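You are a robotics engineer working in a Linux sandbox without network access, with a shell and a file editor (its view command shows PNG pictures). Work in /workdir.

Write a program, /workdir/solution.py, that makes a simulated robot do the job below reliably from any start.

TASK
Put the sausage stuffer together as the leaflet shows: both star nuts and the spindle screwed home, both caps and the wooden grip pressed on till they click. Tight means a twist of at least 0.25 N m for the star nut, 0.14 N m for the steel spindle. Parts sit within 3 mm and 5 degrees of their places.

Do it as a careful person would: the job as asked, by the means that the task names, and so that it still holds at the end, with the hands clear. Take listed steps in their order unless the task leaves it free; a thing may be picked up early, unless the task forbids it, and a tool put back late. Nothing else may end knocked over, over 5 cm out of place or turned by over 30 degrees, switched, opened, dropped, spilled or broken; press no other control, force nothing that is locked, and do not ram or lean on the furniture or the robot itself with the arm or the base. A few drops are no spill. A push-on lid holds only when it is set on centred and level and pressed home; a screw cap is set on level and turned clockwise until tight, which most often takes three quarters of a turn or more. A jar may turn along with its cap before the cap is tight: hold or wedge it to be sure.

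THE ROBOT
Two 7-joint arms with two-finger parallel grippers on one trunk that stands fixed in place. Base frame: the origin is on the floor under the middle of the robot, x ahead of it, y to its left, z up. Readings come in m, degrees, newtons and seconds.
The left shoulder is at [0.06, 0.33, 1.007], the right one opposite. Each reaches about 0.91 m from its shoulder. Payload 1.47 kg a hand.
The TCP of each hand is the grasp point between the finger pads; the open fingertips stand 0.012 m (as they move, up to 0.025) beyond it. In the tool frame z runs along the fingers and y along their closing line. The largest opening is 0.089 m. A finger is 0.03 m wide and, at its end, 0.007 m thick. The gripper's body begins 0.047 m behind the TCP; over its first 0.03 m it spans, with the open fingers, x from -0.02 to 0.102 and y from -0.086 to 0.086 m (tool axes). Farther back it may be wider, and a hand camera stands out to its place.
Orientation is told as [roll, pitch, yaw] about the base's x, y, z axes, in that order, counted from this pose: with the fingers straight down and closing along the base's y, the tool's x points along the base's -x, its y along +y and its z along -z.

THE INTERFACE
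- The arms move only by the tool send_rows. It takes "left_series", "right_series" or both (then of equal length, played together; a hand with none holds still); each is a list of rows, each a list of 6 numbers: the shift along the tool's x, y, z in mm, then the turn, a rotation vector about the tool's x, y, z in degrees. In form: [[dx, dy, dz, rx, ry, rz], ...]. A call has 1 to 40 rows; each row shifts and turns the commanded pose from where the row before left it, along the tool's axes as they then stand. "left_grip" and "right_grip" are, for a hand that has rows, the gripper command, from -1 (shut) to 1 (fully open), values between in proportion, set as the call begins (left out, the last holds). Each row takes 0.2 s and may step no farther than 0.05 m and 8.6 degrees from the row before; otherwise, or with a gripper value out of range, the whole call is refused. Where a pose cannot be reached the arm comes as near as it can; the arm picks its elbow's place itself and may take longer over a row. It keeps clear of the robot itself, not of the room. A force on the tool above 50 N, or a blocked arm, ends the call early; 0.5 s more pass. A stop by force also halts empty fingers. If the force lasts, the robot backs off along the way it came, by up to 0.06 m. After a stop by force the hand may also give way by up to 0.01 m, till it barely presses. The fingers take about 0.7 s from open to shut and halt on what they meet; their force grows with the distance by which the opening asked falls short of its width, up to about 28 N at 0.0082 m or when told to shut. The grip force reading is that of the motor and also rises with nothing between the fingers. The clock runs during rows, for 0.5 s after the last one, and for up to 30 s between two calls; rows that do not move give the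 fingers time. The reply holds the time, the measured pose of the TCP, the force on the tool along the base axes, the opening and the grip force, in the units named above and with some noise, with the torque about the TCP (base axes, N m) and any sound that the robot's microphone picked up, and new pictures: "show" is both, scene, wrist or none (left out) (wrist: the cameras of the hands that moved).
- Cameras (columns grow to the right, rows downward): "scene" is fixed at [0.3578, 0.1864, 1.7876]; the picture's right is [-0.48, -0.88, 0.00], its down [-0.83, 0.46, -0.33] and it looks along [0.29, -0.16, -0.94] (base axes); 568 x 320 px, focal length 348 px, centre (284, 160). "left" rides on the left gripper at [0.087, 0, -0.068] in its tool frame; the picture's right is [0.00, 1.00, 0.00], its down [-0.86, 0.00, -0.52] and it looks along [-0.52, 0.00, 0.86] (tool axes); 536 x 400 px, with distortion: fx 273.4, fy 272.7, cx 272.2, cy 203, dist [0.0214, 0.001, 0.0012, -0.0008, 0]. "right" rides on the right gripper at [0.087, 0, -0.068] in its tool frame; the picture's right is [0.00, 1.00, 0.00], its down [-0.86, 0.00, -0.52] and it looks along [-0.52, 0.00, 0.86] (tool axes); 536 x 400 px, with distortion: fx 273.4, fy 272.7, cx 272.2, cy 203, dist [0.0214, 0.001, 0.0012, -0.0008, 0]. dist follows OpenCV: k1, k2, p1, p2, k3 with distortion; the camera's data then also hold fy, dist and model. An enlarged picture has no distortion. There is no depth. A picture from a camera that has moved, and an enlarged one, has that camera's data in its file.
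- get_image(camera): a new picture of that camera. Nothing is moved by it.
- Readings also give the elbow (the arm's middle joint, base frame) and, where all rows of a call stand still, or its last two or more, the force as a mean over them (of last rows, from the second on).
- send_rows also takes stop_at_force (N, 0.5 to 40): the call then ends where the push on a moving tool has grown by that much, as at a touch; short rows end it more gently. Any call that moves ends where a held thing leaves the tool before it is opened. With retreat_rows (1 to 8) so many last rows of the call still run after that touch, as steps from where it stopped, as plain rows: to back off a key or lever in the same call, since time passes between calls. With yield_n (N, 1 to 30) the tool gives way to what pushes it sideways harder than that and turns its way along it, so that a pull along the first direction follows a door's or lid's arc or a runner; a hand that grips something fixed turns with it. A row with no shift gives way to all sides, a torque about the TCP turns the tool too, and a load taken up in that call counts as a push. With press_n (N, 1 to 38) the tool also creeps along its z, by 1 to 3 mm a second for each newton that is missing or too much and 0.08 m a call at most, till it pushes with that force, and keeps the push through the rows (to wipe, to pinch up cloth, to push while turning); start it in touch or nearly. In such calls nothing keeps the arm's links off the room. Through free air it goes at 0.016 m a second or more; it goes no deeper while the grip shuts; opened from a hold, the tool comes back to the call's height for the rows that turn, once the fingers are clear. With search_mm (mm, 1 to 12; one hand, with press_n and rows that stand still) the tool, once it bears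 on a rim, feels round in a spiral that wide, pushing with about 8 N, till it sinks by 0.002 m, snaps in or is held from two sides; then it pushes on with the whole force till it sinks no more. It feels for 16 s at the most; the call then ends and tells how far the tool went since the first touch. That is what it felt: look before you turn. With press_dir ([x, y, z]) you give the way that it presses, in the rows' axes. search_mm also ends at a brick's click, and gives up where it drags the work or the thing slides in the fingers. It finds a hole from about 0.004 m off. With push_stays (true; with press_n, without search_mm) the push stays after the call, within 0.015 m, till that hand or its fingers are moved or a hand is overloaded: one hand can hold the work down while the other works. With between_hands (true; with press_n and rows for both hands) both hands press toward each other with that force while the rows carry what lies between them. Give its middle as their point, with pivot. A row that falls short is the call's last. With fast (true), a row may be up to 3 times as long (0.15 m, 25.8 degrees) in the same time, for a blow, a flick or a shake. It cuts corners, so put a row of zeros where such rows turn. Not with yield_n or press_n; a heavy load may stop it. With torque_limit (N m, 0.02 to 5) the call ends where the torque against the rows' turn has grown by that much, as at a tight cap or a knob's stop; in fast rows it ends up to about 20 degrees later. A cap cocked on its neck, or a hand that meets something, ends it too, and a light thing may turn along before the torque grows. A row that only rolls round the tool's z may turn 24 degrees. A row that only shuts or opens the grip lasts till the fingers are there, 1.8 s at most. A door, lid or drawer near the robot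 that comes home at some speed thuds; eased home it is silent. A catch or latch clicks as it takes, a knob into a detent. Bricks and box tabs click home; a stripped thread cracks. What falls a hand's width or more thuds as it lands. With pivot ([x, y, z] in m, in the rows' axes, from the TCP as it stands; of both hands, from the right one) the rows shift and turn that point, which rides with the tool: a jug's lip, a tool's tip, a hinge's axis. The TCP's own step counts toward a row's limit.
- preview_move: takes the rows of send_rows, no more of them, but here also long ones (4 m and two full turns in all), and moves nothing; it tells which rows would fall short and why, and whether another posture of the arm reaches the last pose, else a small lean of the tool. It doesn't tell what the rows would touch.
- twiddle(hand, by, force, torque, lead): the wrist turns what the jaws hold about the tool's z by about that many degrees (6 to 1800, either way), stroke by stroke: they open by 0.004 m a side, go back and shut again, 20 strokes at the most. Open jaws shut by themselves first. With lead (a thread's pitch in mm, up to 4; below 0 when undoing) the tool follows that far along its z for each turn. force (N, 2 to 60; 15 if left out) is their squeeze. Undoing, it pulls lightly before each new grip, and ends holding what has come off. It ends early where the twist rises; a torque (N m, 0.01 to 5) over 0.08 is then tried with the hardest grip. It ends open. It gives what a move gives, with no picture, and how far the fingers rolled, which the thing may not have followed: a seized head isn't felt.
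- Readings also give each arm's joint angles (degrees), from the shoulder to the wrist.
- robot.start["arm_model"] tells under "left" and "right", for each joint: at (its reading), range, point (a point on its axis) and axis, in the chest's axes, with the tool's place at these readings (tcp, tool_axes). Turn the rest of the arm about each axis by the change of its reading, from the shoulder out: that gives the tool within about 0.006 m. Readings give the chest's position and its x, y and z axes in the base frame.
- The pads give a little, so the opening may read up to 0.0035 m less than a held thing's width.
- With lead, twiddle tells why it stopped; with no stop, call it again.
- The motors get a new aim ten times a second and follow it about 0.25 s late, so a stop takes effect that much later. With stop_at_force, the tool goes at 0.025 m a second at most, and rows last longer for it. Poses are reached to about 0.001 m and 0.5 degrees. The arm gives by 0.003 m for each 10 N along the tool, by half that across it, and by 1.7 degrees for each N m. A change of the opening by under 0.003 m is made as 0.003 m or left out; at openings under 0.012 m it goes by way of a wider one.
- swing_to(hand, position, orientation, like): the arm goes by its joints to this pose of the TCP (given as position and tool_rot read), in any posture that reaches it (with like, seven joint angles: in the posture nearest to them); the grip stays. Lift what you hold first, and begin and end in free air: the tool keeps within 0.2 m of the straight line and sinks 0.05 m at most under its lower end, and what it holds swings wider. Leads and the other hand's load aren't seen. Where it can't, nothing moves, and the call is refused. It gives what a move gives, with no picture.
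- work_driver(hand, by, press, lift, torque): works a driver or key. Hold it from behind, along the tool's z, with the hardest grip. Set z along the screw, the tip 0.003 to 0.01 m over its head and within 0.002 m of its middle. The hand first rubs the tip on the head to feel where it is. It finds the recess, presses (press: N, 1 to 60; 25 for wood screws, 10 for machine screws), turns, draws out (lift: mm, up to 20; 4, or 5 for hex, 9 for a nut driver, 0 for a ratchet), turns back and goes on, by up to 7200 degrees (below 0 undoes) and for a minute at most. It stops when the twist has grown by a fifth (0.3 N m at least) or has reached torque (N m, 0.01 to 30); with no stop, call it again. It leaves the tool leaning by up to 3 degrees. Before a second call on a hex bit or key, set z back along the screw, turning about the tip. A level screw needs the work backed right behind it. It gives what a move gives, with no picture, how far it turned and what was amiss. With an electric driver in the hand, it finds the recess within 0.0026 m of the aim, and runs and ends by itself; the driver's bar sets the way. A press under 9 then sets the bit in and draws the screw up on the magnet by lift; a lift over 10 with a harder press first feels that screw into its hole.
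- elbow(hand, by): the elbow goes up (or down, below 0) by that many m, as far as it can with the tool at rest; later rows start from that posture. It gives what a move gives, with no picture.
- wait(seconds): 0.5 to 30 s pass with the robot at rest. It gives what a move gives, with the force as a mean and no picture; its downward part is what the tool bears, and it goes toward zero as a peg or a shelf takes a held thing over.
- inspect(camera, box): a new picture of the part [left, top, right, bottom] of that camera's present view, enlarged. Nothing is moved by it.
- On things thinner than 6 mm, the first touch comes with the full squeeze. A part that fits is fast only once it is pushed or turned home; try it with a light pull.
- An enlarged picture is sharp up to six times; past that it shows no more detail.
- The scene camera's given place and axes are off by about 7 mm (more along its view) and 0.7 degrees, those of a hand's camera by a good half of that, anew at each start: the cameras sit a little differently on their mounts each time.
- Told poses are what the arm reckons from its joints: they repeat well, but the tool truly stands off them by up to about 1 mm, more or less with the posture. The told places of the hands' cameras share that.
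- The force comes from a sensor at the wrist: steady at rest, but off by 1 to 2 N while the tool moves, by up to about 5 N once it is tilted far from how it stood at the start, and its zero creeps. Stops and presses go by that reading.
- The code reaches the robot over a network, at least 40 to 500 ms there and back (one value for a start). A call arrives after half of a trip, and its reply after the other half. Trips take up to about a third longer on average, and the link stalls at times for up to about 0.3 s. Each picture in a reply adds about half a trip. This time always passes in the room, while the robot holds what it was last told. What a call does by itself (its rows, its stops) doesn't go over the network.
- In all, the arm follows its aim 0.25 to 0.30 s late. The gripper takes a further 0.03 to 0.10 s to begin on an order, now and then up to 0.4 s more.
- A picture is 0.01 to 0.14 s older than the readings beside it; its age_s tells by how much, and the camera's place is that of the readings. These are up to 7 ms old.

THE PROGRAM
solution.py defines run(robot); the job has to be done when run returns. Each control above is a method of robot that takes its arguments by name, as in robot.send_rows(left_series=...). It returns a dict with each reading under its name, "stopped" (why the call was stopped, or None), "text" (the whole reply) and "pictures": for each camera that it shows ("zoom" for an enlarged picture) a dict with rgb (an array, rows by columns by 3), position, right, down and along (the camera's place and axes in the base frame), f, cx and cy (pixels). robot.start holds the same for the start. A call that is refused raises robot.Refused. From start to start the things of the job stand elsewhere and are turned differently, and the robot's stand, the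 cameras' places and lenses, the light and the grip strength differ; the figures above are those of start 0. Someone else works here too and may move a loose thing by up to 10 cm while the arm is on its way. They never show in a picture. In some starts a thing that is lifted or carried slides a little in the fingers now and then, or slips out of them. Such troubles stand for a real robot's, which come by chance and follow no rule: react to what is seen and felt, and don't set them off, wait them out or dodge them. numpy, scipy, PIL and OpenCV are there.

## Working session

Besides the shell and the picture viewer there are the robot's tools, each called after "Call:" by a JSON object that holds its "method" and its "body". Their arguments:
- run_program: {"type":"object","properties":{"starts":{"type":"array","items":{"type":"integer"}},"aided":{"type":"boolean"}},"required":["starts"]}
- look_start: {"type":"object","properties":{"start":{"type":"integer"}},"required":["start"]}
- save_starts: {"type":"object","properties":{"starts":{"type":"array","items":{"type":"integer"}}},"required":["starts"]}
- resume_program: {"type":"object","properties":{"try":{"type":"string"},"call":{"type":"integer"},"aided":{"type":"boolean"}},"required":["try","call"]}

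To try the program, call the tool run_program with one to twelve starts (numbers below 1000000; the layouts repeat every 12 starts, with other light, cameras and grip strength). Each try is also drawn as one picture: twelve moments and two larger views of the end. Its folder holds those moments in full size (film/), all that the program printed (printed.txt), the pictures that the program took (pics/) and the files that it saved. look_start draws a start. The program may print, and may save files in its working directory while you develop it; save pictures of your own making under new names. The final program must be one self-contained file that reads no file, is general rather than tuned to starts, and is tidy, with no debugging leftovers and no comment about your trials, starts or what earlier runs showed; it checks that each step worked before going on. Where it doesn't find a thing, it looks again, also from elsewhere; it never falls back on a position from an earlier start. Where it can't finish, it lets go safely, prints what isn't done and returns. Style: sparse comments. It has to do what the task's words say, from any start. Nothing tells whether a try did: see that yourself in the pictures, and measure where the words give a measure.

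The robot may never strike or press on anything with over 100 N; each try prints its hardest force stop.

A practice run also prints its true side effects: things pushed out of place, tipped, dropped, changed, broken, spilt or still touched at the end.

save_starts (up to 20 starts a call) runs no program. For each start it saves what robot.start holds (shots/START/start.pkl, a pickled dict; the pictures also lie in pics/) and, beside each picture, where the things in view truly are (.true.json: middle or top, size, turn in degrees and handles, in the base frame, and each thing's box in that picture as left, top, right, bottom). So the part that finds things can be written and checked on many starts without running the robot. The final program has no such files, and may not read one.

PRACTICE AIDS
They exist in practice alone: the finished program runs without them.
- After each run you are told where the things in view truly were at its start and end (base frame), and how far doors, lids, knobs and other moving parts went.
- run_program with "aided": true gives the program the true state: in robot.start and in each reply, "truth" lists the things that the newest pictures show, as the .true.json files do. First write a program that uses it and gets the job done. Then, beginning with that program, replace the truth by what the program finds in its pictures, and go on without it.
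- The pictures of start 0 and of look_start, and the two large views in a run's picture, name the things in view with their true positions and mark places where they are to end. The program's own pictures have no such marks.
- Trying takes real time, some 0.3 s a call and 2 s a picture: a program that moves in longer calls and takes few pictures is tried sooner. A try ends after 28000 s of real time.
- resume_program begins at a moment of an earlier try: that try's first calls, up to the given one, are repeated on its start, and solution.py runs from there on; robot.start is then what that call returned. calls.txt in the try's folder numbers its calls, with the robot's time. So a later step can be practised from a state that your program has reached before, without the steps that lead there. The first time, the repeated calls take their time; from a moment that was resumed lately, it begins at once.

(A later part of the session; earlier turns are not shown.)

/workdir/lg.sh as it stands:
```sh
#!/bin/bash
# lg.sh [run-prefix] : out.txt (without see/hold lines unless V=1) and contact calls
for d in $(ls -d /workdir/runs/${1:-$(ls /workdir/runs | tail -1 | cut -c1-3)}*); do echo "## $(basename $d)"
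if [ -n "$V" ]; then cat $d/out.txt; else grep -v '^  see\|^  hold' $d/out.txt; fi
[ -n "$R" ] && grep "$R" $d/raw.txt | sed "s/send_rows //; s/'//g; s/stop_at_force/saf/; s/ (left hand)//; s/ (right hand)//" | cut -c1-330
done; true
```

```bash
cd /workdir; ./lg.sh 027_start135; ./lg.sh 027_start138; ls runs/027_start139 runs/027_start136; cat runs/027_start139/out.txt runs/027_start139/printed.txt; tail -3 runs/027_start139/calls.txt
```

```text
## 027_start135
 swing right 4 1 True
mount left [-1.9 -0.8  4. ] [-4.7 -5.1  1.5] 0.91
survey r1 missing [] off []
== ck 75 fit canister [779s]
 pick canister left cost 0.1 tilt 0 call 81
== ck 104 insert canister [836s]
 lower calls 104 1 off [-0.6 -0.8  0.9]
 over canister r10 views 1 sup 0.45 dz 0.5 err [ 1.2  0.8 -0.3] tilt 0.0/0 yaw 59.5/60
== ck 109 fit nozzle [843s]
 pick nozzle left cost 0.9 tilt 0 call 115
== ck 139 insert nozzle [898s]
 lower calls 139 1 off [-0.7  0.5 -0.6]
 over nozzle r19 views 1 sup 0.76 dz -0.7 err [ 0.9 -0.4  0.8] tilt 90.0/2 yaw 166.6/60
== ck 144 fit vent cap [908s]
 pick piston left cost 0.2 tilt 0 call 150
 set_down 164 7 
 pick vent cap left cost 2.3 tilt 15 call 183
== ck 206 insert vent cap [1020s]
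 lower calls 206 1 off [0.2 0.5 1.5]
 press 207 4 True
 over vent cap r36 views 1 sup 0.61 dz 1.0 err [-0.3 -0.2  0.1] tilt 0.0/0 yaw -107.1/-114
== ck 215 fit piston [1033s]
 pick piston left cost 0.8 tilt 0 call 222
== ck 247 insert piston [1088s]
 lower calls 247 1 off [0.2 0.7 0.1]
 over piston r45 views 1 sup 0.61 dz -0.3 err [ 0.4  0.1 -0.1] tilt 0.0/0 yaw 59.5/58
== ck 252 fit tube [1096s]
 pick tube left cost 1.4 tilt 0 call 258
== ck 281 insert tube [1142s]
 lower calls 281 3 off [ 0.8  0.5 -0.1]
 over tube r54 views 1 sup 0.72 dz -0.4 err [-0.6  0.6 -0.1] tilt 0.1/0 yaw 43.6/-54
== ck 288 fit tube [1164s]
 pick tube left cost 1.5 tilt 0 call 294
== ck 317 insert tube [1208s]
 lower calls 317 2 off [-0.6 -0.6 -0.1]
 over tube r63 views 1 sup 0.83 dz -0.2 err [-0.3  0.1 -0.2] tilt 0.0/0 yaw 47.3/-53
== ck 323 fit crossbar [1229s]
 pick crossbar left cost 0.3 tilt 0 call 329
TROUBLE the crossbar has slid too far in the fingers offer:1518 < fit:1644
== ck 351 trouble [1274s]
 set_down 352 6 
 let_go 351 7 
mount left [-1.9 -0.8  4. ] [-4.7 -5.1  1.5] 0.91
survey r73 missing [] off []
== ck 394 fit crossbar [1349s]
 pick crossbar left cost 0.5 tilt 0 call 401
== ck 424 insert crossbar [1398s]
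 lower calls 424 18 off [-0.2 -1.9  2.1]
 over crossbar r82 views 1 sup 0.73 dz -0.0 err [ 0.6  0.6 -0.1] tilt 0.0/0 yaw -121.5/59
== ck 446 fit star nut [1432s]
 pick star nut left cost 0.0 tilt 0 call 452
== ck 475 insert star nut [1468s]
 lower calls 475 26 off [-0.5  3.  10.7]
TROUBLE the star nut did not go in lower:1530 < insert:1566 < fit:1645
== ck 501 trouble [1503s]
 set_down 502 6 
 let_go 501 7 
mount left [-1.9 -0.8  4. ] [-4.7 -5.1  1.5] 0.89
survey r92 missing [] off [('base', 'err [-2.7 -4.1 -6.7] tilt 3.0/0 yaw 58.5/59')]
== ck 544 fit star nut [1581s]
 pick star nut left cost 0.0 tilt 0 call 550
== ck 573 insert star nut [1636s]
 lower calls 573 26 off [-0.3  3.3 10.6]
TROUBLE the star nut did not go in lower:1530 < insert:1566 < fit:1645
== ck 599 trouble [1682s]
 set_down 600 6 
 let_go 599 7 
mount left [-1.9 -0.8  4. ] [-4.7 -5.1  1.5] 0.89
survey r102 missing [] off [('base', 'err [-2.9 -4.1 -7.1] tilt 3.2/0 yaw 58.7/59')]
== ck 642 fit star nut [1769s]
 pick star nut left cost 0.0 tilt 0 call 648
== ck 671 insert star nut [1829s]
 lower calls 671 1 off [0.2 0.  7.7]
 holds_fast 673 2 False
 lower calls 676 1 off [ 0.6 -0.   7.6]
 holds_fast 678 2 False
 lower calls 681 1 off [0.3 0.1 7.6]
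 holds_fast 683 2 False
 lower calls 686 1 off [0.4 0.1 7.5]
TROUBLE the thread of the star nut did not take start_thread:1560 < insert:1568 < fit:1645
== ck 687 trouble [1868s]
 set_down 688 6 
 let_go 687 7 
mount left [-1.9 -0.8  4. ] [-4.7 -5.1  1.5] 0.89
survey r112 missing [] off [('base', 'err [-1.8 -3.  -4.2] tilt 3.2/0 yaw 58.7/59')]
== ck 730 fit star nut [1948s]
 pick star nut left cost 0.0 tilt 0 call 737
== ck 760 insert star nut [1998s]
 lower calls 760 1 off [-0.  -0.3  6.8]
 holds_fast 762 2 True
 tighten 814 4 True
 screw 766 54 
 over star nut r123 views 2 sup 0.63 dz -0.8 err [ 0.  -0.1 -0.1] tilt 0.0/0 yaw 58.9/-1
== ck 825 fit star nut [2209s]
 pick star nut left cost 0.1 tilt 0 call 831
== ck 854 insert star nut [2249s]
 lower calls 854 1 off [-0.4 -0.4  7. ]
 holds_fast 856 2 True
 tighten 908 3 True
 screw 860 53 
 over star nut r134 views 2 sup 0.67 dz -0.7 err [ 0.3 -0.2 -0.1] tilt 0.0/0 yaw 167.3/-73
== ck 918 fit spindle [2476s]
 pick spindle left cost 2.1 tilt 15 call 924
TROUBLE the spindle has slid too far in the fingers offer:1518 < fit:1644
== ck 946 trouble [2519s]
SystemError('troubles') assemble:1660 < run:1806
== ck 946 crash [2519s]
{'stopped': None, 'text': 'every row is in reach', 'every row is in reach': '', 'truth': [{'name': 'stuffer base', 'centre': [0.504, 0.512, 0.805], 'size': [0.22, 0.136, 0.169], 'yaw': 59.0, 'tilt': 0, 'foot_top_z': [0.72, 0.889]}, {'name': 'filled canister', 'centre': [0.493, 0.517, 0.786], 'size': [0.086, 0.136, 0.1], 'yaw': 60.0, 'tilt': 0, 'foot_top_z': [0.736, 0.836]}, {'name': 'white nozzle', 'centre': [0.583, 0.465, 0.763], 'size': [0.034, 0.087, 0.034], 'yaw': 60.0, 'tilt': 2, 'foot_top_z': [0.744, 0.781]}, {'name': 'white piston', 'centre': [0.503, 0.512, 0.824], 'size': [0.079, 0.079, 0.036], 'yaw':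 58.0, 'tilt': 0, 'foot_top_z': [0.806, 0.842]}, {'name': 'green crossbar', 'centre': [0.503, 0.512, 0.882], 'size': [0.194, 0.03, 0.032], 'yaw': 58.0, 'tilt': 0, 'foot_top_z': [0.866, 0.898]}, {'name': 'spacer tube', 'centre': [0.545, 0.581, 0.801], 'size': [0.018, 0.018, 0.13], 'yaw': -54.0, 'tilt': 0, 'foot_top_z': [0.736, 0.866]}, {'name': 'spacer tube', 'centre': [0.462, 0.444, 0.801], 'size': [0.018, 0.018, 0.13], 'yaw': -53.0, 'tilt': 0, 'foot_top_z': [0.736, 0.866]}, {'name': 'star nut', 'centre': [0.545, 0.581, 0.89], 'size': [0.04, 0.04, 0.02], 'yaw': -1.0, 'tilt': 0, 'foot_top_z': [0.88, 0.9]}, {'name': 'star nut', 'centre': [0.462, 0.444, 0.89], 'size': [0.04, 0.04, 0.02], 'yaw': -73.0, 'tilt': 0, 'foot_top_z': [0.88, 0.9]}, {'name': 'steel spindle', 'centre': [0.511, 0.51, 0.97], 'size': [0.032, 0.032, 0.11], 'yaw': -81.0, 'tilt': 21, 'foot_top_z': [0.911, 1.029]}, {'name': 'red wheel cap', 'centre': [0.597, 0.146, 0.731], 'size': [0.022, 0.022, 0.018], 'yaw': 127.0, 'tilt': 86, 'foot_top_z': [0.716, 0.746]}, {'name': 'wooden grip', 'centre': [0.706, 0.196, 0.748], 'size': [0.021, 0.021, 0.04], 'yaw': 8.0, 'tilt': 0, 'foot_top_z': [0.728, 0.768]}, {'name': 'leaflet', 'centre': [0.675, 0.768, 0.853], 'size': [0.42, 0.193, 0.265], 'yaw': -33.0, 'tilt': 0, 'foot_top_z': [0.72, 0.985]}, {'name': 'press parts board', 'centre': [0.668, 0.343, 0.739], 'size': [0.31, 0.23, 0.038], 'yaw': -36.0, 'tilt': 0, 'foot_top_z': [0.72, 0.758]}, {'name': 'canister board', 'centre': [0.251, 0.682, 0.728], 'size': [0.31, 0.23, 0.016], 'yaw': -45.0, 'tilt': 0, 'foot_top_z': [0.72, 0.736]}], 'pictures': {}} {'stopped': None, 'text': 'left hand would fall short: row 2 (row 2: joint 7 at its end (1 is at the shoulder); short by 0.0 m and 158.0 degrees; another posture of the arm reaches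 the last pose)', 'left hand would fall short': 'row 2 (row 2: joint 7 at its end (1 is at the shoulder); short by 0.0 m and 158.0 degrees; another posture of the arm reaches the last pose)', 'truth': [{'name': 'stuffer base', 'centre': [0.504, 0.512, 0.805], 'size': [0.22, 0.136, 0.169], 'yaw': 59.0, 'tilt': 0, 'foot_top_z': [0.72, 0.889]}, {'name': 'filled canister', 'centre': [0.493, 0.517, 0.786], 'size': [0.086, 0.136, 0.1], 'yaw': 60.0, 'tilt': 0, 'foot_top_z': [0.736, 0.836]}, {'name': 'white nozzle', 'centre': [0.583, 0.465, 0.763], 'size': [0.034, 0.087, 0.034], 'yaw': 60.0, 'tilt': 2, 'foot_top_z': [0.744, 0.781]}, {'name': 'white piston', 'centre': [0.503, 0.512, 0.824], 'size': [0.079, 0.079, 0.036], 'yaw': 58.0, 'tilt': 0, 'foot_top_z': [0.806, 0.842]}, {'name': 'green crossbar', 'centre': [0.503, 0.512, 0.882], 'size': [0.194, 0.03, 0.032], 'yaw': 58.0, 'tilt': 0, 'foot_top_z': [0.866, 0.898]}, {'name': 'spacer tube', 'centre': [0.545, 0.581, 0.801], 'size': [0.018, 0.018, 0.13], 'yaw': -54.0, 'tilt': 0, 'foot_top_z': [0.736, 0.866]}, {'name': 'spacer tube', 'centre': [0.462, 0.444, 0.801], 'size': [0.018, 0.018, 0.13], 'yaw': -53.0, 'tilt': 0, 'foot_top_z': [0.736, 0.866]}, {'name': 'star nut', 'centre': [0.545, 0.581, 0.89], 'size': [0.04, 0.04, 0.02], 'yaw': -1.0, 'tilt': 0, 'foot_top_z': [0.88, 0.9]}, {'name': 'star nut', 'centre': [0.462, 0.444, 0.89], 'size': [0.04, 0.04, 0.02], 'yaw': -73.0, 'tilt': 0, 'foot_top_z': [0.88, 0.9]}, {'name': 'steel spindle', 'centre': [0.511, 0.51, 0.97], 'size': [0.032, 0.032, 0.11], 'yaw': -81.0, 'tilt': 21, 'foot_top_z': [0.911, 1.029]}, {'name': 'red wheel cap', 'centre': [0.597, 0.146, 0.731], 'size': [0.022, 0.022, 0.018], 'yaw': 127.0, 'tilt': 86, 'foot_top_z': [0.716, 0.746]}, {'name': 'wooden grip', 'centre': [0.706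, 0.196, 0.748], 'size': [0.021, 0.021, 0.04], 'yaw': 8.0, 'tilt': 0, 'foot_top_z': [0.728, 0.768]}, {'name': 'leaflet', 'centre': [0.675, 0.768, 0.853], 'size': [0.42, 0.193, 0.265], 'yaw': -33.0, 'tilt': 0, 'foot_top_z': [0.72, 0.985]}, {'name': 'press parts board', 'centre': [0.668, 0.343, 0.739], 'size': [0.31, 0.23, 0.038], 'yaw': -36.0, 'tilt': 0, 'foot_top_z': [0.72, 0.758]}, {'name': 'canister board', 'centre': [0.251, 0.682, 0.728], 'size': [0.31, 0.23, 0.016], 'yaw': -45.0, 'tilt': 0, 'foot_top_z': [0.72, 0.736]}], 'pictures': {}}
end call 946 [2521s]
## 027_start138
 swing right 3 1 True
mount right [-4.1 -0.7 -4.3] [ 1.8 -5.4 -0.1] 0.92
mount left [-2.1 -2.7  4.1] [ 3.6 -3.1  1.7] 0.83
survey r1 missing [] off []
== ck 45 fit canister [770s]
 pick canister left cost 0.0 tilt 0 call 51
TROUBLE the canister is not in the fingers as it was measure_hold:1401 < pick:1453 < fit:1643
== ck 65 trouble [810s]
 swing left 68 1 True
 set_down 66 9 
 let_go 65 10 
mount right [-4.1 -0.7 -4.3] [ 1.8 -5.4 -0.1] 0.89
mount left [-2.1 -2.7  4.1] [ 3.6 -3.1  1.7] 0.87
survey r8 missing [] off []
== ck 113 fit canister [941s]
 pick canister left cost 0.0 tilt 0 call 119
== ck 142 insert canister [998s]
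 lower calls 142 1 off [0.1 0.8 1.6]
 over canister r17 views 1 sup 0.41 dz -0.3 err [-0.1 -1.8 -0.2] tilt 0.0/0 yaw 10.3/10
== ck 147 fit nozzle [1005s]
 pick nozzle left cost 1.7 tilt 9 call 153
== ck 177 insert nozzle [1047s]
 lower calls 177 1 off [ 0.1 -0.9  0.5]
 over nozzle r26 views 1 sup 0.71 dz -0.9 err [-0.  -0.7  0.8] tilt 90.0/2 yaw 145.1/10
== ck 182 fit vent cap [1056s]
 pick piston left cost 0.0 tilt 0 call 188
 set_down 202 6 
 pick vent cap right cost 1.9 tilt 15 call 222
TROUBLE the vent cap was not gripped grip:1444 < pick:1449 < fit:1643
== ck 233 trouble [1142s]
 let_go 233 2 
mount right [-4.1 -0.7 -4.3] [ 1.8 -5.4 -0.1] 0.91
mount left [-2.1 -2.7  4.1] [ 3.6 -3.1  1.7] 0.82
survey r39 missing [] off []
== ck 272 fit vent cap [1225s]
 pick vent cap right cost 1.9 tilt 15 call 285
== ck 308 insert vent cap [1290s]
 lower calls 308 1 off [-0.2  0.1  1.2]
 press 309 5 True
 over vent cap r50 views 1 sup 0.61 dz 0.3 err [0.7 0.1 0.2] tilt 0.0/0 yaw -4.2/-100
== ck 318 fit piston [1303s]
 pick piston left cost 0.6 tilt 0 call 324
== ck 349 insert piston [1347s]
 lower calls 349 1 off [ 0.8 -0.3  0.7]
 over piston r59 views 1 sup 0.31 dz 0.0 err [-0.3 -1.1 -0. ] tilt 0.0/0 yaw 11.9/-2
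== ck 354 fit tube [1355s]
 pick tube right cost 1.8 tilt 15 call 361
== ck 384 insert tube [1398s]
 lower calls 384 2 off [0.6 0.5 2.4]
 over tube r68 views 1 sup 0.66 dz 1.2 err [ 0.7  0.6 -0.1] tilt 0.1/0 yaw 69.5/-28
== ck 390 fit tube [1417s]
 pick tube left cost 2.0 tilt 30 call 396
== ck 421 insert tube [1460s]
 lower calls 421 27 off [ 0.2  1.2 23.4]
TROUBLE the tube did not go in lower:1530 < insert:1566 < fit:1645
== ck 448 trouble [1515s]
 let_go 450 2 
mount right [-4.1 -0.7 -4.3] [ 1.8 -5.4 -0.1] 0.91
mount left [-2.1 -2.7  4.1] [ 3.6 -3.1  1.7] 0.81
survey r77 missing [] off [('tube', 'err [-233.6  -29.6  -64. ] tilt 90.0/0 yaw 180.0/-90')]
== ck 490 fit tube [1607s]
TROUBLE the tube is not where it was measure:1384 < approach:1362 < examine:1369 < fit:1641
== ck 497 trouble [1633s]
 let_go 497 1 
mount right [-4.1 -0.7 -4.3] [ 1.8 -5.4 -0.1] 0.93
mount left [-2.1 -2.7  4.1] [ 3.6 -3.1  1.7] 0.82
survey r80 missing [] off [('tube', 'err [-233.7  -92.2  -64. ] tilt 90.0/0 yaw -0.5/-96')]
== ck 535 fit tube [1716s]
 pick tube left cost 5.4 tilt 0 call 542
 SHORT 553 (0.006354906048195008, 0.5448567062473125) [ 113.3  -63.7 -151.6   61.6  -32.4   59.5   53.6] clock: 1279.8
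left_position: [0.4922, -0.2145, 0.7448]
left_tool_rot: [0.4, 3.2, 89.9]
left_force: [0.8, 2.2, 7.4]
left_torque: [0.08, -0.09, 0.02]
left_gripper_width: 0.0281
left_grasp_force: 0.6
lef
TROUBLE the tube was not gripped grip:1444 < pick:1449 < fit:1643
== ck 555 trouble [1772s]
SystemError('troubles') assemble:1660 < run:1806
== ck 555 crash [1772s]
{'stopped': None, 'text': 'every row is in reach', 'every row is in reach': '', 'truth': [{'name': 'stuffer base', 'centre': [0.659, 0.096, 0.805], 'size': [0.22, 0.136, 0.169], 'yaw': 9.0, 'tilt': 0, 'foot_top_z': [0.72, 0.889]}, {'name': 'filled canister', 'centre': [0.657, 0.106, 0.786], 'size': [0.086, 0.136, 0.1], 'yaw': 10.0, 'tilt': 0, 'foot_top_z': [0.736, 0.836]}, {'name': 'white nozzle', 'centre': [0.674, 0.003, 0.763], 'size': [0.034, 0.087, 0.034], 'yaw': 10.0, 'tilt': 2, 'foot_top_z': [0.744, 0.781]}, {'name': 'white piston', 'centre': [0.659, 0.095, 0.824], 'size': [0.079, 0.079, 0.036], 'yaw': -3.0, 'tilt': 0, 'foot_top_z': [0.806, 0.842]}, {'name': 'green crossbar', 'centre': [0.655, -0.145, 0.744], 'size': [0.194, 0.03, 0.032], 'yaw': -90.0, 'tilt': 0, 'foot_top_z': [0.728, 0.76]}, {'name': 'spacer tube', 'centre': [0.738, 0.109, 0.801], 'size': [0.018, 0.018, 0.13], 'yaw': -102.0, 'tilt': 0, 'foot_top_z': [0.736, 0.866]}, {'name': 'spacer tube', 'centre': [0.581, 0.083, 0.801], 'size': [0.018, 0.018, 0.13], 'yaw': -29.0, 'tilt': 0, 'foot_top_z': [0.736, 0.866]}, {'name': 'black handwheel', 'centre': [0.582, 0.496, 0.741], 'size': [0.09, 0.09, 0.026], 'yaw': -88.0, 'tilt': 0, 'foot_top_z': [0.728, 0.754]}, {'name': 'star nut', 'centre': [0.828, -0.058, 0.73], 'size': [0.04, 0.04, 0.02], 'yaw': 142.0, 'tilt': 0, 'foot_top_z': [0.72, 0.74]}, {'name': 'star nut', 'centre': [0.535, -0.128, 0.73], 'size': [0.04, 0.04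, 0.02], 'yaw': -151.0, 'tilt': 3, 'foot_top_z': [0.719, 0.742]}, {'name': 'yellow vent cap', 'centre': [0.686, 0.094, 0.833], 'size': [0.014, 0.014, 0.026], 'yaw': -103.0, 'tilt': 0, 'foot_top_z': [0.82, 0.846]}, {'name': 'steel spindle', 'centre': [0.551, -0.307, 0.738], 'size': [0.032, 0.032, 0.11], 'yaw': 135.0, 'tilt': 76, 'foot_top_z': [0.706, 0.77]}, {'name': 'red wheel cap', 'centre': [0.695, -0.158, 0.737], 'size': [0.022, 0.022, 0.018], 'yaw': 97.0, 'tilt': 0, 'foot_top_z': [0.728, 0.746]}, {'name': 'wooden grip', 'centre': [0.754, -0.251, 0.748], 'size': [0.021, 0.021, 0.04], 'yaw': 102.0, 'tilt': 0, 'foot_top_z': [0.728, 0.768]}, {'name': 'press parts board', 'centre': [0.66, -0.185, 0.739], 'size': [0.31, 0.23, 0.038], 'yaw': -90.0, 'tilt': 0, 'foot_top_z': [0.72, 0.758]}], 'pictures': {}} {'stopped': None, 'text': 'left hand would fall short: row 2 (row 2: joint 3, 7 at its end (1 is at the shoulder); short by 0.001 m and 213.0 degrees; another posture of the arm reaches the last pose)', 'left hand would fall short': 'row 2 (row 2: joint 3, 7 at its end (1 is at the shoulder); short by 0.001 m and 213.0 degrees; another posture of the arm reaches the last pose)', 'truth': [{'name': 'stuffer base', 'centre': [0.659, 0.096, 0.805], 'size': [0.22, 0.136, 0.169], 'yaw': 9.0, 'tilt': 0, 'foot_top_z': [0.72, 0.889]}, {'name': 'filled canister', 'centre': [0.657, 0.106, 0.786], 'size': [0.086, 0.136, 0.1], 'yaw': 10.0, 'tilt': 0, 'foot_top_z': [0.736, 0.836]}, {'name': 'white nozzle', 'centre': [0.674, 0.003, 0.763], 'size': [0.034, 0.087, 0.034], 'yaw': 10.0, 'tilt': 2, 'foot_top_z': [0.744, 0.781]}, {'name': 'white piston', 'centre': [0.659, 0.095, 0.824], 'size': [0.079, 0.079, 0.036], 'yaw': -3.0, 'tilt': 0, 'foot_top_z': [0.806, 0.842]}, {'name': 'green crossbar',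 'centre': [0.655, -0.145, 0.744], 'size': [0.194, 0.03, 0.032], 'yaw': -90.0, 'tilt': 0, 'foot_top_z': [0.728, 0.76]}, {'name': 'spacer tube', 'centre': [0.738, 0.109, 0.801], 'size': [0.018, 0.018, 0.13], 'yaw': -102.0, 'tilt': 0, 'foot_top_z': [0.736, 0.866]}, {'name': 'spacer tube', 'centre': [0.581, 0.083, 0.801], 'size': [0.018, 0.018, 0.13], 'yaw': -29.0, 'tilt': 0, 'foot_top_z': [0.736, 0.866]}, {'name': 'black handwheel', 'centre': [0.582, 0.496, 0.741], 'size': [0.09, 0.09, 0.026], 'yaw': -88.0, 'tilt': 0, 'foot_top_z': [0.728, 0.754]}, {'name': 'star nut', 'centre': [0.828, -0.058, 0.73], 'size': [0.04, 0.04, 0.02], 'yaw': 142.0, 'tilt': 0, 'foot_top_z': [0.72, 0.74]}, {'name': 'star nut', 'centre': [0.535, -0.128, 0.73], 'size': [0.04, 0.04, 0.02], 'yaw': -151.0, 'tilt': 3, 'foot_top_z': [0.719, 0.742]}, {'name': 'yellow vent cap', 'centre': [0.686, 0.094, 0.833], 'size': [0.014, 0.014, 0.026], 'yaw': -103.0, 'tilt': 0, 'foot_top_z': [0.82, 0.846]}, {'name': 'steel spindle', 'centre': [0.551, -0.307, 0.738], 'size': [0.032, 0.032, 0.11], 'yaw': 135.0, 'tilt': 76, 'foot_top_z': [0.706, 0.77]}, {'name': 'red wheel cap', 'centre': [0.695, -0.158, 0.737], 'size': [0.022, 0.022, 0.018], 'yaw': 97.0, 'tilt': 0, 'foot_top_z': [0.728, 0.746]}, {'name': 'wooden grip', 'centre': [0.754, -0.251, 0.748], 'size': [0.021, 0.021, 0.04], 'yaw': 102.0, 'tilt': 0, 'foot_top_z': [0.728, 0.768]}, {'name': 'press parts board', 'centre': [0.66, -0.185, 0.739], 'size': [0.31, 0.23, 0.038], 'yaw': -90.0, 'tilt': 0, 'foot_top_z': [0.72, 0.758]}], 'pictures': {}}
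end call 555 [1774s]
runs/027_start136:
out.txt
pics
printed.txt
raw.txt
solution.py

runs/027_start139:
calls.txt
film
film.png
out.txt
pics
printed.txt
raw.txt
solution.py
 swing right 5 1 True
mount right [ 1.7 -1.7  7.4] [-4.7 -0.5  3. ] 0.93
mount left [2.6 0.5 5.8] [ 2.1 -2.  -4.4] 0.79
43 61.2 s inspect
44 61.4 s inspect
45 61.5 s inspect
```

```bash
cd /workdir; sed -i "/'PREVIEW' in globals/d" exp/dev.py; for d in runs/027*; do sed -i "/^{'stopped'/d" $d/out.txt; done; for s in 132 133 134 143; do ./lg.sh 027_start$s | grep -v "^== ck\|^mount"; done | cut -c1-170
```

```text
## 027_start132
 swing right 3 1 True
survey r1 missing [] off []
 pick canister left cost 1.5 tilt 15 call 51
 lower calls 74 1 off [ 1.7  0.4 -0.1]
 over canister r10 views 1 sup 0.37 dz 0.5 err [-3.5 -1.5 -0.2] tilt 0.0/0 yaw -93.7/-94
 pick nozzle left cost 2.7 tilt 21 call 85
 lower calls 108 2 off [ 0.3  0.1 -1.5]
 over nozzle r19 views 1 sup 0.57 dz -3.1 err [-0.5 -0.2  0.9] tilt 90.0/2 yaw -72.2/-94
 pick piston right cost 0.2 tilt 9 call 120
 set_down 136 6 
 pick vent cap right cost 2.6 tilt 15 call 154
 lower calls 177 1 off [-0.3  0.5  0.9]
 press 178 5 True
 over vent cap r36 views 1 sup 0.60 dz 0.6 err [ 0.2 -0.  -0.1] tilt 0.0/0 yaw -4.9/128
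 pick piston left cost 2.8 tilt 10 call 193
 lower calls 217 1 off [ 0.2 -0.3 -0.5]
 over piston r45 views 1 sup 0.50 dz -0.9 err [-1.   0.5 -0.1] tilt 0.0/0 yaw -93.6/-94
 pick tube right cost 2.0 tilt 30 call 229
 lower calls 252 3 off [ 0.1  0.6 -0.2]
 over tube r54 views 1 sup 0.71 dz -0.1 err [ 0.1 -0.2 -0.1] tilt 0.0/0 yaw 25.7/-73
 pick tube right cost 3.4 tilt 45 call 265
 swing right 270 1 True
 swing right 282 1 True
 lower calls 292 3 off [0.7 0.1 0. ]
 over tube r63 views 1 sup 0.70 dz 0.3 err [-0.1  0.4 -0.2] tilt 0.0/0 yaw -79.1/-167
 pick crossbar left cost 1.9 tilt 20 call 305
 lower calls 330 18 off [0.3 0.4 1.5]
 over crossbar r72 views 1 sup 0.57 dz -1.0 err [-1.  -0.7 -0.2] tilt 0.0/0 yaw 86.2/-94
 pick star nut left cost 1.1 tilt 10 call 359
 swing left 362 1 True
 lower calls 385 1 off [-0.2  0.2  6.4]
 holds_fast 387 2 True
 tighten 481 2 True
 screw 391 94 
 over star nut r83 views 2 sup 0.55 dz -0.5 err [ 0.2  0.3 -0.2] tilt 0.0/0 yaw -125.4/-125
 pick star nut right cost 1.5 tilt 20 call 497
 swing right 502 1 True
 lower calls 522 1 off [0.5 0.2 7.5]
 holds_fast 524 2 True
 tighten 682 3 True
 screw 528 159 
 over star nut r94 views 2 sup 0.64 dz -0.1 err [-0.   0.6 -0.3] tilt 0.0/0 yaw -30.0/-150
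 pick spindle right cost 4.9 tilt 22 call 698
 swing right 716 1 True
 lower calls 723 1 off [-0.6  0.3 12. ]
 tighten 786 11 False
 tighten 812 11 False
 tighten 858 2 True
 screw 726 136 
 over spindle r105 views 2 sup 0.47 dz -1.7 err [ 0.2  0.2 -0.1] tilt 0.0/0 yaw -35.6/54
 pick handwheel left cost 0.4 tilt 10 call 873
 lower calls 896 1 off [ 0.3  0.3 -0.2]
 over handwheel r114 views 1 sup 0.54 dz 0.0 err [-0.8 -0.5 -1.3] tilt 0.0/0 yaw 144.9/145
 pick red cap right cost 13.3 tilt 5 call 908
 swing right 923 6 True
 set_down 922 13 
 pick red cap right cost 4.9 tilt 3 call 943
 swing right 950 1 True
 lower calls 970 4 off [1.7 1.6 2. ]
 press 974 6 True
 over red cap r129 views 1 sup 0.55 dz 0.2 err [-0.7 -1.8 -0.8] tilt 0.0/0 yaw 45.8/40
 swing right 988 1 True
 pick wooden grip right cost 1.5 tilt 30 call 992
 swing right 997 1 True
 lower calls 1017 1 off [0.2 0.3 1.3]
 press 1018 8 True
 over wooden grip r138 views 1 sup 0.65 dz 1.1 err [-0.3  0.4 -1.1] tilt 0.0/0 yaw -50.8/-58
 let_go 1030 1 
LEFT []
end call 1033 [2806s]
## 027_start133
 swing right 3 1 True
survey r1 missing [] off []
 pick canister left cost 0.1 tilt 5 call 51
 lower calls 74 1 off [0.1 0.9 0.8]
 over canister r10 views 1 sup 0.44 dz 0.7 err [-1.6 -0.5 -0.2] tilt 0.0/0 yaw -90.1/-90
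 pick nozzle left cost 3.5 tilt 14 call 85
 set_down 99 6 
 pick nozzle left cost 0.7 tilt 6 call 111
 lower calls 134 1 off [ 0.2  0.  -1.5]
 over nozzle r25 views 1 sup 0.66 dz -3.1 err [-0.9 -0.3  0.8] tilt 90.0/2 yaw 93.0/-90
 pick piston left cost 0.0 tilt 0 call 145
 set_down 159 6 
 pick vent cap right cost 4.9 tilt 15 call 178
 swing right 196 1 True
TROUBLE the right arm found no way travel:1290 < approach:1359 < offer:1515 < fit:1644
 swing right 199 3 True
 set_down 198 10 
 let_go 197 11 
survey r41 missing [] off []
 pick vent cap right cost 4.9 tilt 15 call 258
 swing right 276 1 True
 lower calls 283 1 off [1.2 1.6 1.3]
 press 284 4 True
 swing right 293 1 True
 over vent cap r52 views 2 sup 0.31 dz -0.0 err [-0.   0.5 -0.3] tilt 0.0/0 yaw 170.8/48
 swing right 298 1 True
 pick piston left cost 1.0 tilt 0 call 306
 lower calls 329 1 off [-0.1 -0.2  0.3]
 over piston r61 views 1 sup 0.33 dz 0.2 err [ 0.4 -0.4 -0.5] tilt 0.0/0 yaw -90.3/-109
 pick tube right cost 2.0 tilt 30 call 341
 lower calls 364 3 off [-0.3  0.2 -0. ]
 over tube r70 views 1 sup 0.75 dz -0.6 err [-0.1  0.3 -0.2] tilt 0.0/0 yaw -16.1/-83
 pick tube left cost 2.0 tilt 30 call 377
 lower calls 402 3 off [0.5 0.1 0.2]
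 over tube r79 views 1 sup 0.68 dz 0.3 err [-0.  -0.6 -0.2] tilt 0.0/0 yaw -18.0/-107
 pick crossbar left cost 1.7 tilt 20 call 416
 lower calls 441 2 off [ 0.4 -0.6 -0.4]
 over crossbar r88 views 1 sup 0.60 dz -0.7 err [-0.4  0.6 -0.2] tilt 0.0/0 yaw 89.1/-91
 pick star nut left cost 0.1 tilt 0 call 454
 lower calls 479 1 off [-0.5  0.2  7. ]
 holds_fast 481 2 True
 tighten 545 4 True
 screw 485 66 
 over star nut r99 views 2 sup 0.63 dz -0.8 err [-0.4 -0.1  0. ] tilt 0.0/0 yaw 119.7/-61
 swing left 557 1 True
 pick star nut left cost 1.7 tilt 13 call 564
 swing left 569 1 True
 lower calls 589 1 off [0.5 0.2 7. ]
 holds_fast 591 2 True
 tighten 677 11 True
 screw 595 95 
 over star nut r110 views 2 sup 0.57 dz -0.1 err [ 0.1  0.  -0. ] tilt 0.0/0 yaw 122.8/-117
 pick spindle right cost 5.5 tilt 7 call 702
 lower calls 725 1 off [-0.5 -0.7 12. ]
 tighten 760 11 False
 tighten 830 5 True
 screw 728 109 
 over spindle r121 views 2 sup 0.48 dz -0.2 err [-0.2  0.5  0.1] tilt 0.0/0 yaw 1.4/91
 pick handwheel left cost 0.1 tilt 0 call 848
 lower calls 871 1 off [-0.1 -0.3  0.3]
 over handwheel r130 views 1 sup 0.59 dz 0.5 err [-0.   0.8 -1.2] tilt 0.0/0 yaw -179.9/-180
 pick red cap left cost 1.5 tilt 10 call 883
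TROUBLE the red cap was not gripped grip:1444 < pick:1449 < fit:1643
 let_go 896 2 
 swing right 913 1 True
survey r135 missing [] off []
 pick red cap left cost 2.3 tilt 20 call 946
 lower calls 971 1 off [-0.4 -0.1  1.8]
 press 972 5 True
 over red cap r144 views 1 sup 0.75 dz 0.6 err [-0.3  0.2 -0.6] tilt 0.0/0 yaw -12.9/-124
 pick wooden grip left cost 0.8 tilt 15 call 988
 lower calls 1013 1 off [ 0.2 -1.3  1.9]
 press 1014 9 True
 SHORT 1025 (0.013995253351519379, 1.166494080139273) [ -8.1  29.9 -18.2  77.1  19.4  64.8 -45. ] clock: 2419.2
left_position: [0.684, 0.1191, 0.9895]
left_tool_rot: [-0.3, 13.4, -165.1]
left_force: [0.9, -0.5, 1.7]
left_torque: [0.09, 0.16, 0.01]
left_gripper_width: 0.0307
left_grasp_force: 0.1
l
 over wooden grip r153 views 1 sup 0.35 dz 1.4 err [ 1.   0.7 -1.1] tilt 0.0/0 yaw 63.1/-49
 let_go 1027 1 
LEFT []
end call 1029 [2815s]
## 027_start134
 swing right 3 1 True
survey r1 missing [] off []
 pick canister left cost 2.8 tilt 15 call 51
 lower calls 74 1 off [-0.2 -1.3 -0.3]
 over canister r10 views 1 sup 0.43 dz -1.0 err [-1.2 -0.2 -0.1] tilt 0.0/0 yaw -91.7/-92
 pick nozzle left cost 0.7 tilt 6 call 85
 lower calls 108 10 off [ 1.3 -0.1 -1.9]
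 over nozzle r19 views 1 sup 0.65 dz -4.1 err [-2.6 -0.1  0.7] tilt 90.0/2 yaw -1.6/-92
 pick piston left cost 0.1 tilt 9 call 128
 set_down 142 6 
 pick vent cap right cost 1.4 tilt 0 call 161
 lower calls 184 1 off [0.8 0.4 1.6]
 press 185 5 True
 over vent cap r36 views 1 sup 0.65 dz -0.7 err [0.3 0.8 0.9] tilt 0.0/0 yaw -1.8/-88
 pick piston left cost 2.3 tilt 30 call 202
TROUBLE the piston slipped out of the fingers read:748 < run:775 < move:788 < glide:791 < travel:1287 < approach:1359 < offer:1515 < fit:1644
 let_go 217 2 
survey r42 missing [] off [('piston', 'err [-7.6 -5.5 -0. ] tilt 0.0/0 yaw 142.3/172')]
 pick piston left cost 2.4 tilt 30 call 263
 lower calls 286 1 off [-0.1 -0.   0. ]
 over piston r51 views 1 sup 0.41 dz 0.0 err [-0.1 -0.4 -0.2] tilt 0.0/0 yaw -90.0/-61
 pick tube right cost 3.1 tilt 45 call 298
 swing right 303 1 True
 swing right 315 1 True
 lower calls 325 2 off [-0.2 -1.3  2.2]
 over tube r60 views 2 sup 0.33 dz 1.0 err [ 1.1  0.9 -0.1] tilt 0.0/0 yaw -30.9/-101
 pick tube left cost 2.0 tilt 30 call 340
 lower calls 365 3 off [ 0.2 -0.2  0.3]
 over tube r69 views 1 sup 0.76 dz 0.1 err [ 0.5 -0.6 -0.2] tilt 0.0/0 yaw -45.8/-113
 pick crossbar left cost 1.7 tilt 20 call 379
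 lower calls 404 1 off [ 0.4 -0.2 -0.1]
 over crossbar r78 views 1 sup 0.65 dz -0.4 err [-0.   0.3 -0.1] tilt 0.0/0 yaw 89.1/-91
 pick star nut left cost 1.3 tilt 10 call 415
 lower calls 438 1 off [-0.2 -0.1  6.7]
 holds_fast 440 2 True
 tighten 514 11 False
 tighten 540 2 True
 screw 444 100 
 over star nut r89 views 2 sup 0.58 dz 0.1 err [0.7 0.4 0. ] tilt 0.0/0 yaw 176.3/-4
 pick star nut left cost 2.5 tilt 30 call 556
 swing left 559 1 True
TROUBLE the star nut was not gripped grip:1444 < pick:1449 < fit:1643
 let_go 570 2 
survey r94 missing [] off [('spindle', 'err [ 3.9  1.6 -0.3] tilt 82.3/82 yaw 46.8/7')]
 pick star nut left cost 2.5 tilt 30 call 618
 lower calls 643 1 off [-0.  -2.2  7.6]
 holds_fast 645 2 True
 tighten 803 4 True
 screw 649 160 
 over star nut r105 views 2 sup 0.65 dz 0.3 err [ 0.5  0.  -0.1] tilt 0.0/0 yaw 104.0/-16
 pick spindle right cost 14.1 tilt 25 call 822
 set_down 836 6 
 pick spindle left cost 5.2 tilt 23 call 848
 swing left 852 1 True
 lower calls 876 1 off [ 0.1  0.2 10.8]
 tighten 933 11 False
 tighten 991 2 True
 screw 879 116 
 over spindle r122 views 2 sup 0.51 dz 0.2 err [ 0.2  0.4 -0.2] tilt 0.0/0 yaw 167.8/-102
 pick handwheel left cost 0.3 tilt 10 call 1006
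 lower calls 1029 1 off [ 0.2 -0.7  0.8]
 over handwheel r131 views 1 sup 0.61 dz 0.7 err [-0.1  0.3 -1.3] tilt 0.0/0 yaw 172.4/172
 pick red cap left cost 2.4 tilt 20 call 1041
 lower calls 1066 1 off [-0.  -0.5  2.1]
 press 1067 6 True
 over red cap r140 views 1 sup 0.74 dz 0.7 err [-0.   0.2 -0.8] tilt 0.0/0 yaw 47.7/144
 pick wooden grip left cost 0.7 tilt 15 call 1084
 lower calls 1109 1 off [0.2 0.  1.7]
 press 1110 9 True
 SHORT 1121 (0.013758630659973606, 1.0192808520430798) [-20.4  38.8   6.2  62.8  -3.   64.7  -8.8] clock: 2282.9
left_position: [0.7395, 0.1313, 0.99]
left_tool_rot: [1.2, 13.9, 173.8]
left_force: [-0.6, 0.4, 0.5]
left_torque: [-0.05, -0.07, 0.0]
left_gripper_width: 0.0304
left_grasp_force: 0.0
lef
 over wooden grip r149 views 1 sup 0.72 dz 1.5 err [-0.1 -0.4 -1.2] tilt 0.0/0 yaw 51.3/74
 let_go 1123 1 
LEFT []
end call 1125 [2820s]
## 027_start143
 swing right 4 1 True
survey r1 missing [] off []
 pick canister left cost 0.1 tilt 0 call 49
 lower calls 72 1 off [-0.2  0.7  1. ]
 over canister r10 views 1 sup 0.43 dz -0.1 err [ 1.7 -0.  -0.2] tilt 0.0/0 yaw 62.1/62
 swing left 78 1 True
 pick nozzle left cost 4.4 tilt 16 call 85
 lower calls 108 1 off [-0.3  1.  -0.6]
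 over nozzle r19 views 1 sup 0.70 dz -0.3 err [ 1.1 -0.8  0.9] tilt 90.0/2 yaw -135.4/62
 pick piston left cost 0.8 tilt 20 call 119
 set_down 133 6 
 pick vent cap left cost 1.5 tilt 0 call 152
 swing left 154 1 True
 lower calls 178 1 off [0.3 0.1 1.1]
 press 179 4 True
 over vent cap r36 views 1 sup 0.69 dz 0.5 err [0.6 0.6 0.1] tilt 0.0/0 yaw -114.8/-134
 pick piston left cost 0.7 tilt 0 call 193
 lower calls 216 1 off [0.  0.7 0.5]
 over piston r45 views 1 sup 0.66 dz 0.1 err [ 0.6 -0.2 -0.1] tilt 0.0/0 yaw 62.8/62
 pick tube left cost 1.4 tilt 0 call 227
 lower calls 250 2 off [0.1 0.2 0.3]
 over tube r54 views 1 sup 0.67 dz -0.1 err [ 0.  -0.9 -0. ] tilt 0.0/0 yaw 30.8/-50
 pick tube left cost 1.6 tilt 0 call 262
 lower calls 285 2 off [0.5 0.3 0.2]
 over tube r63 views 1 sup 0.78 dz -0.5 err [-0.1 -0.7 -0.2] tilt 0.0/0 yaw 32.1/-67
 pick crossbar left cost 0.3 tilt 0 call 297
 lower calls 320 1 off [-0.2 -0.6  0.2]
 over crossbar r72 views 1 sup 0.71 dz 0.0 err [ 0.8 -0.3 -0.1] tilt 0.0/0 yaw -118.1/-118
 pick star nut left cost 0.0 tilt 0 call 331
 lower calls 354 1 off [0.2 0.5 6.9]
 holds_fast 356 2 True
 tighten 408 4 True
 screw 360 54 
 over star nut r83 views 2 sup 0.65 dz -1.3 err [ 0.5 -0.4 -0.1] tilt 0.0/0 yaw 167.2/167
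 swing left 420 1 True
 pick star nut left cost 0.1 tilt 0 call 427
 lower calls 450 1 off [-0.4 -0.4  7.2]
 holds_fast 452 2 True
 tighten 504 8 True
 screw 456 58 
 over star nut r94 views 2 sup 0.66 dz -0.4 err [ 0.4 -0.4 -0. ] tilt 0.1/0 yaw 107.3/107
 pick spindle left cost 7.6 tilt 8 call 525
 swing left 540 3 False
TROUBLE the left camera could not be brought to bear look:835 < approach:1361 < offer:1515 < fit:1644
 SHORT 551 (0.01668080124591493, 0.3254771039249544) [  -8.    81.1  -16.5   20.9   10.1   76.6 -131.2] clock: 1283.7
left_position: [0.7755, 0.1655, 0.7679]
left_tool_rot: [-2.5, -6.3, -61.2]
left_force: [-0.2, 0.1, -1.0]
left_torque: [-0.02, -0.01, -0.01]
left_gripper_width: 0.0315
left_grasp_force: 2
 set_down 547 6 
 let_go 546 7 
survey r101 missing [] off []
 pick spindle left cost 6.6 tilt 8 call 596
TROUBLE the left camera could not be brought to bear look:835 < approach:1361 < offer:1515 < fit:1644
 set_down 613 6 
 let_go 612 7 
survey r108 missing [] off []
 pick spindle left cost 5.9 tilt 8 call 662
TROUBLE the left camera could not be brought to bear look:835 < approach:1361 < offer:1515 < fit:1644
 set_down 679 6 
 let_go 678 7 
survey r115 missing [] off []
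 pick spindle left cost 5.9 tilt 8 call 728
TROUBLE the left camera could not be brought to bear look:835 < approach:1361 < offer:1515 < fit:1644
 set_down 745 6 
 let_go 744 7 
survey r122 missing [] off []
 pick spindle left cost 5.9 tilt 8 call 794
TROUBLE the left camera could not be brought to bear look:835 < approach:1361 < offer:1515 < fit:1644
SystemError('troubles') assemble:1660 < run:1806
end call 810 [2463s]
```

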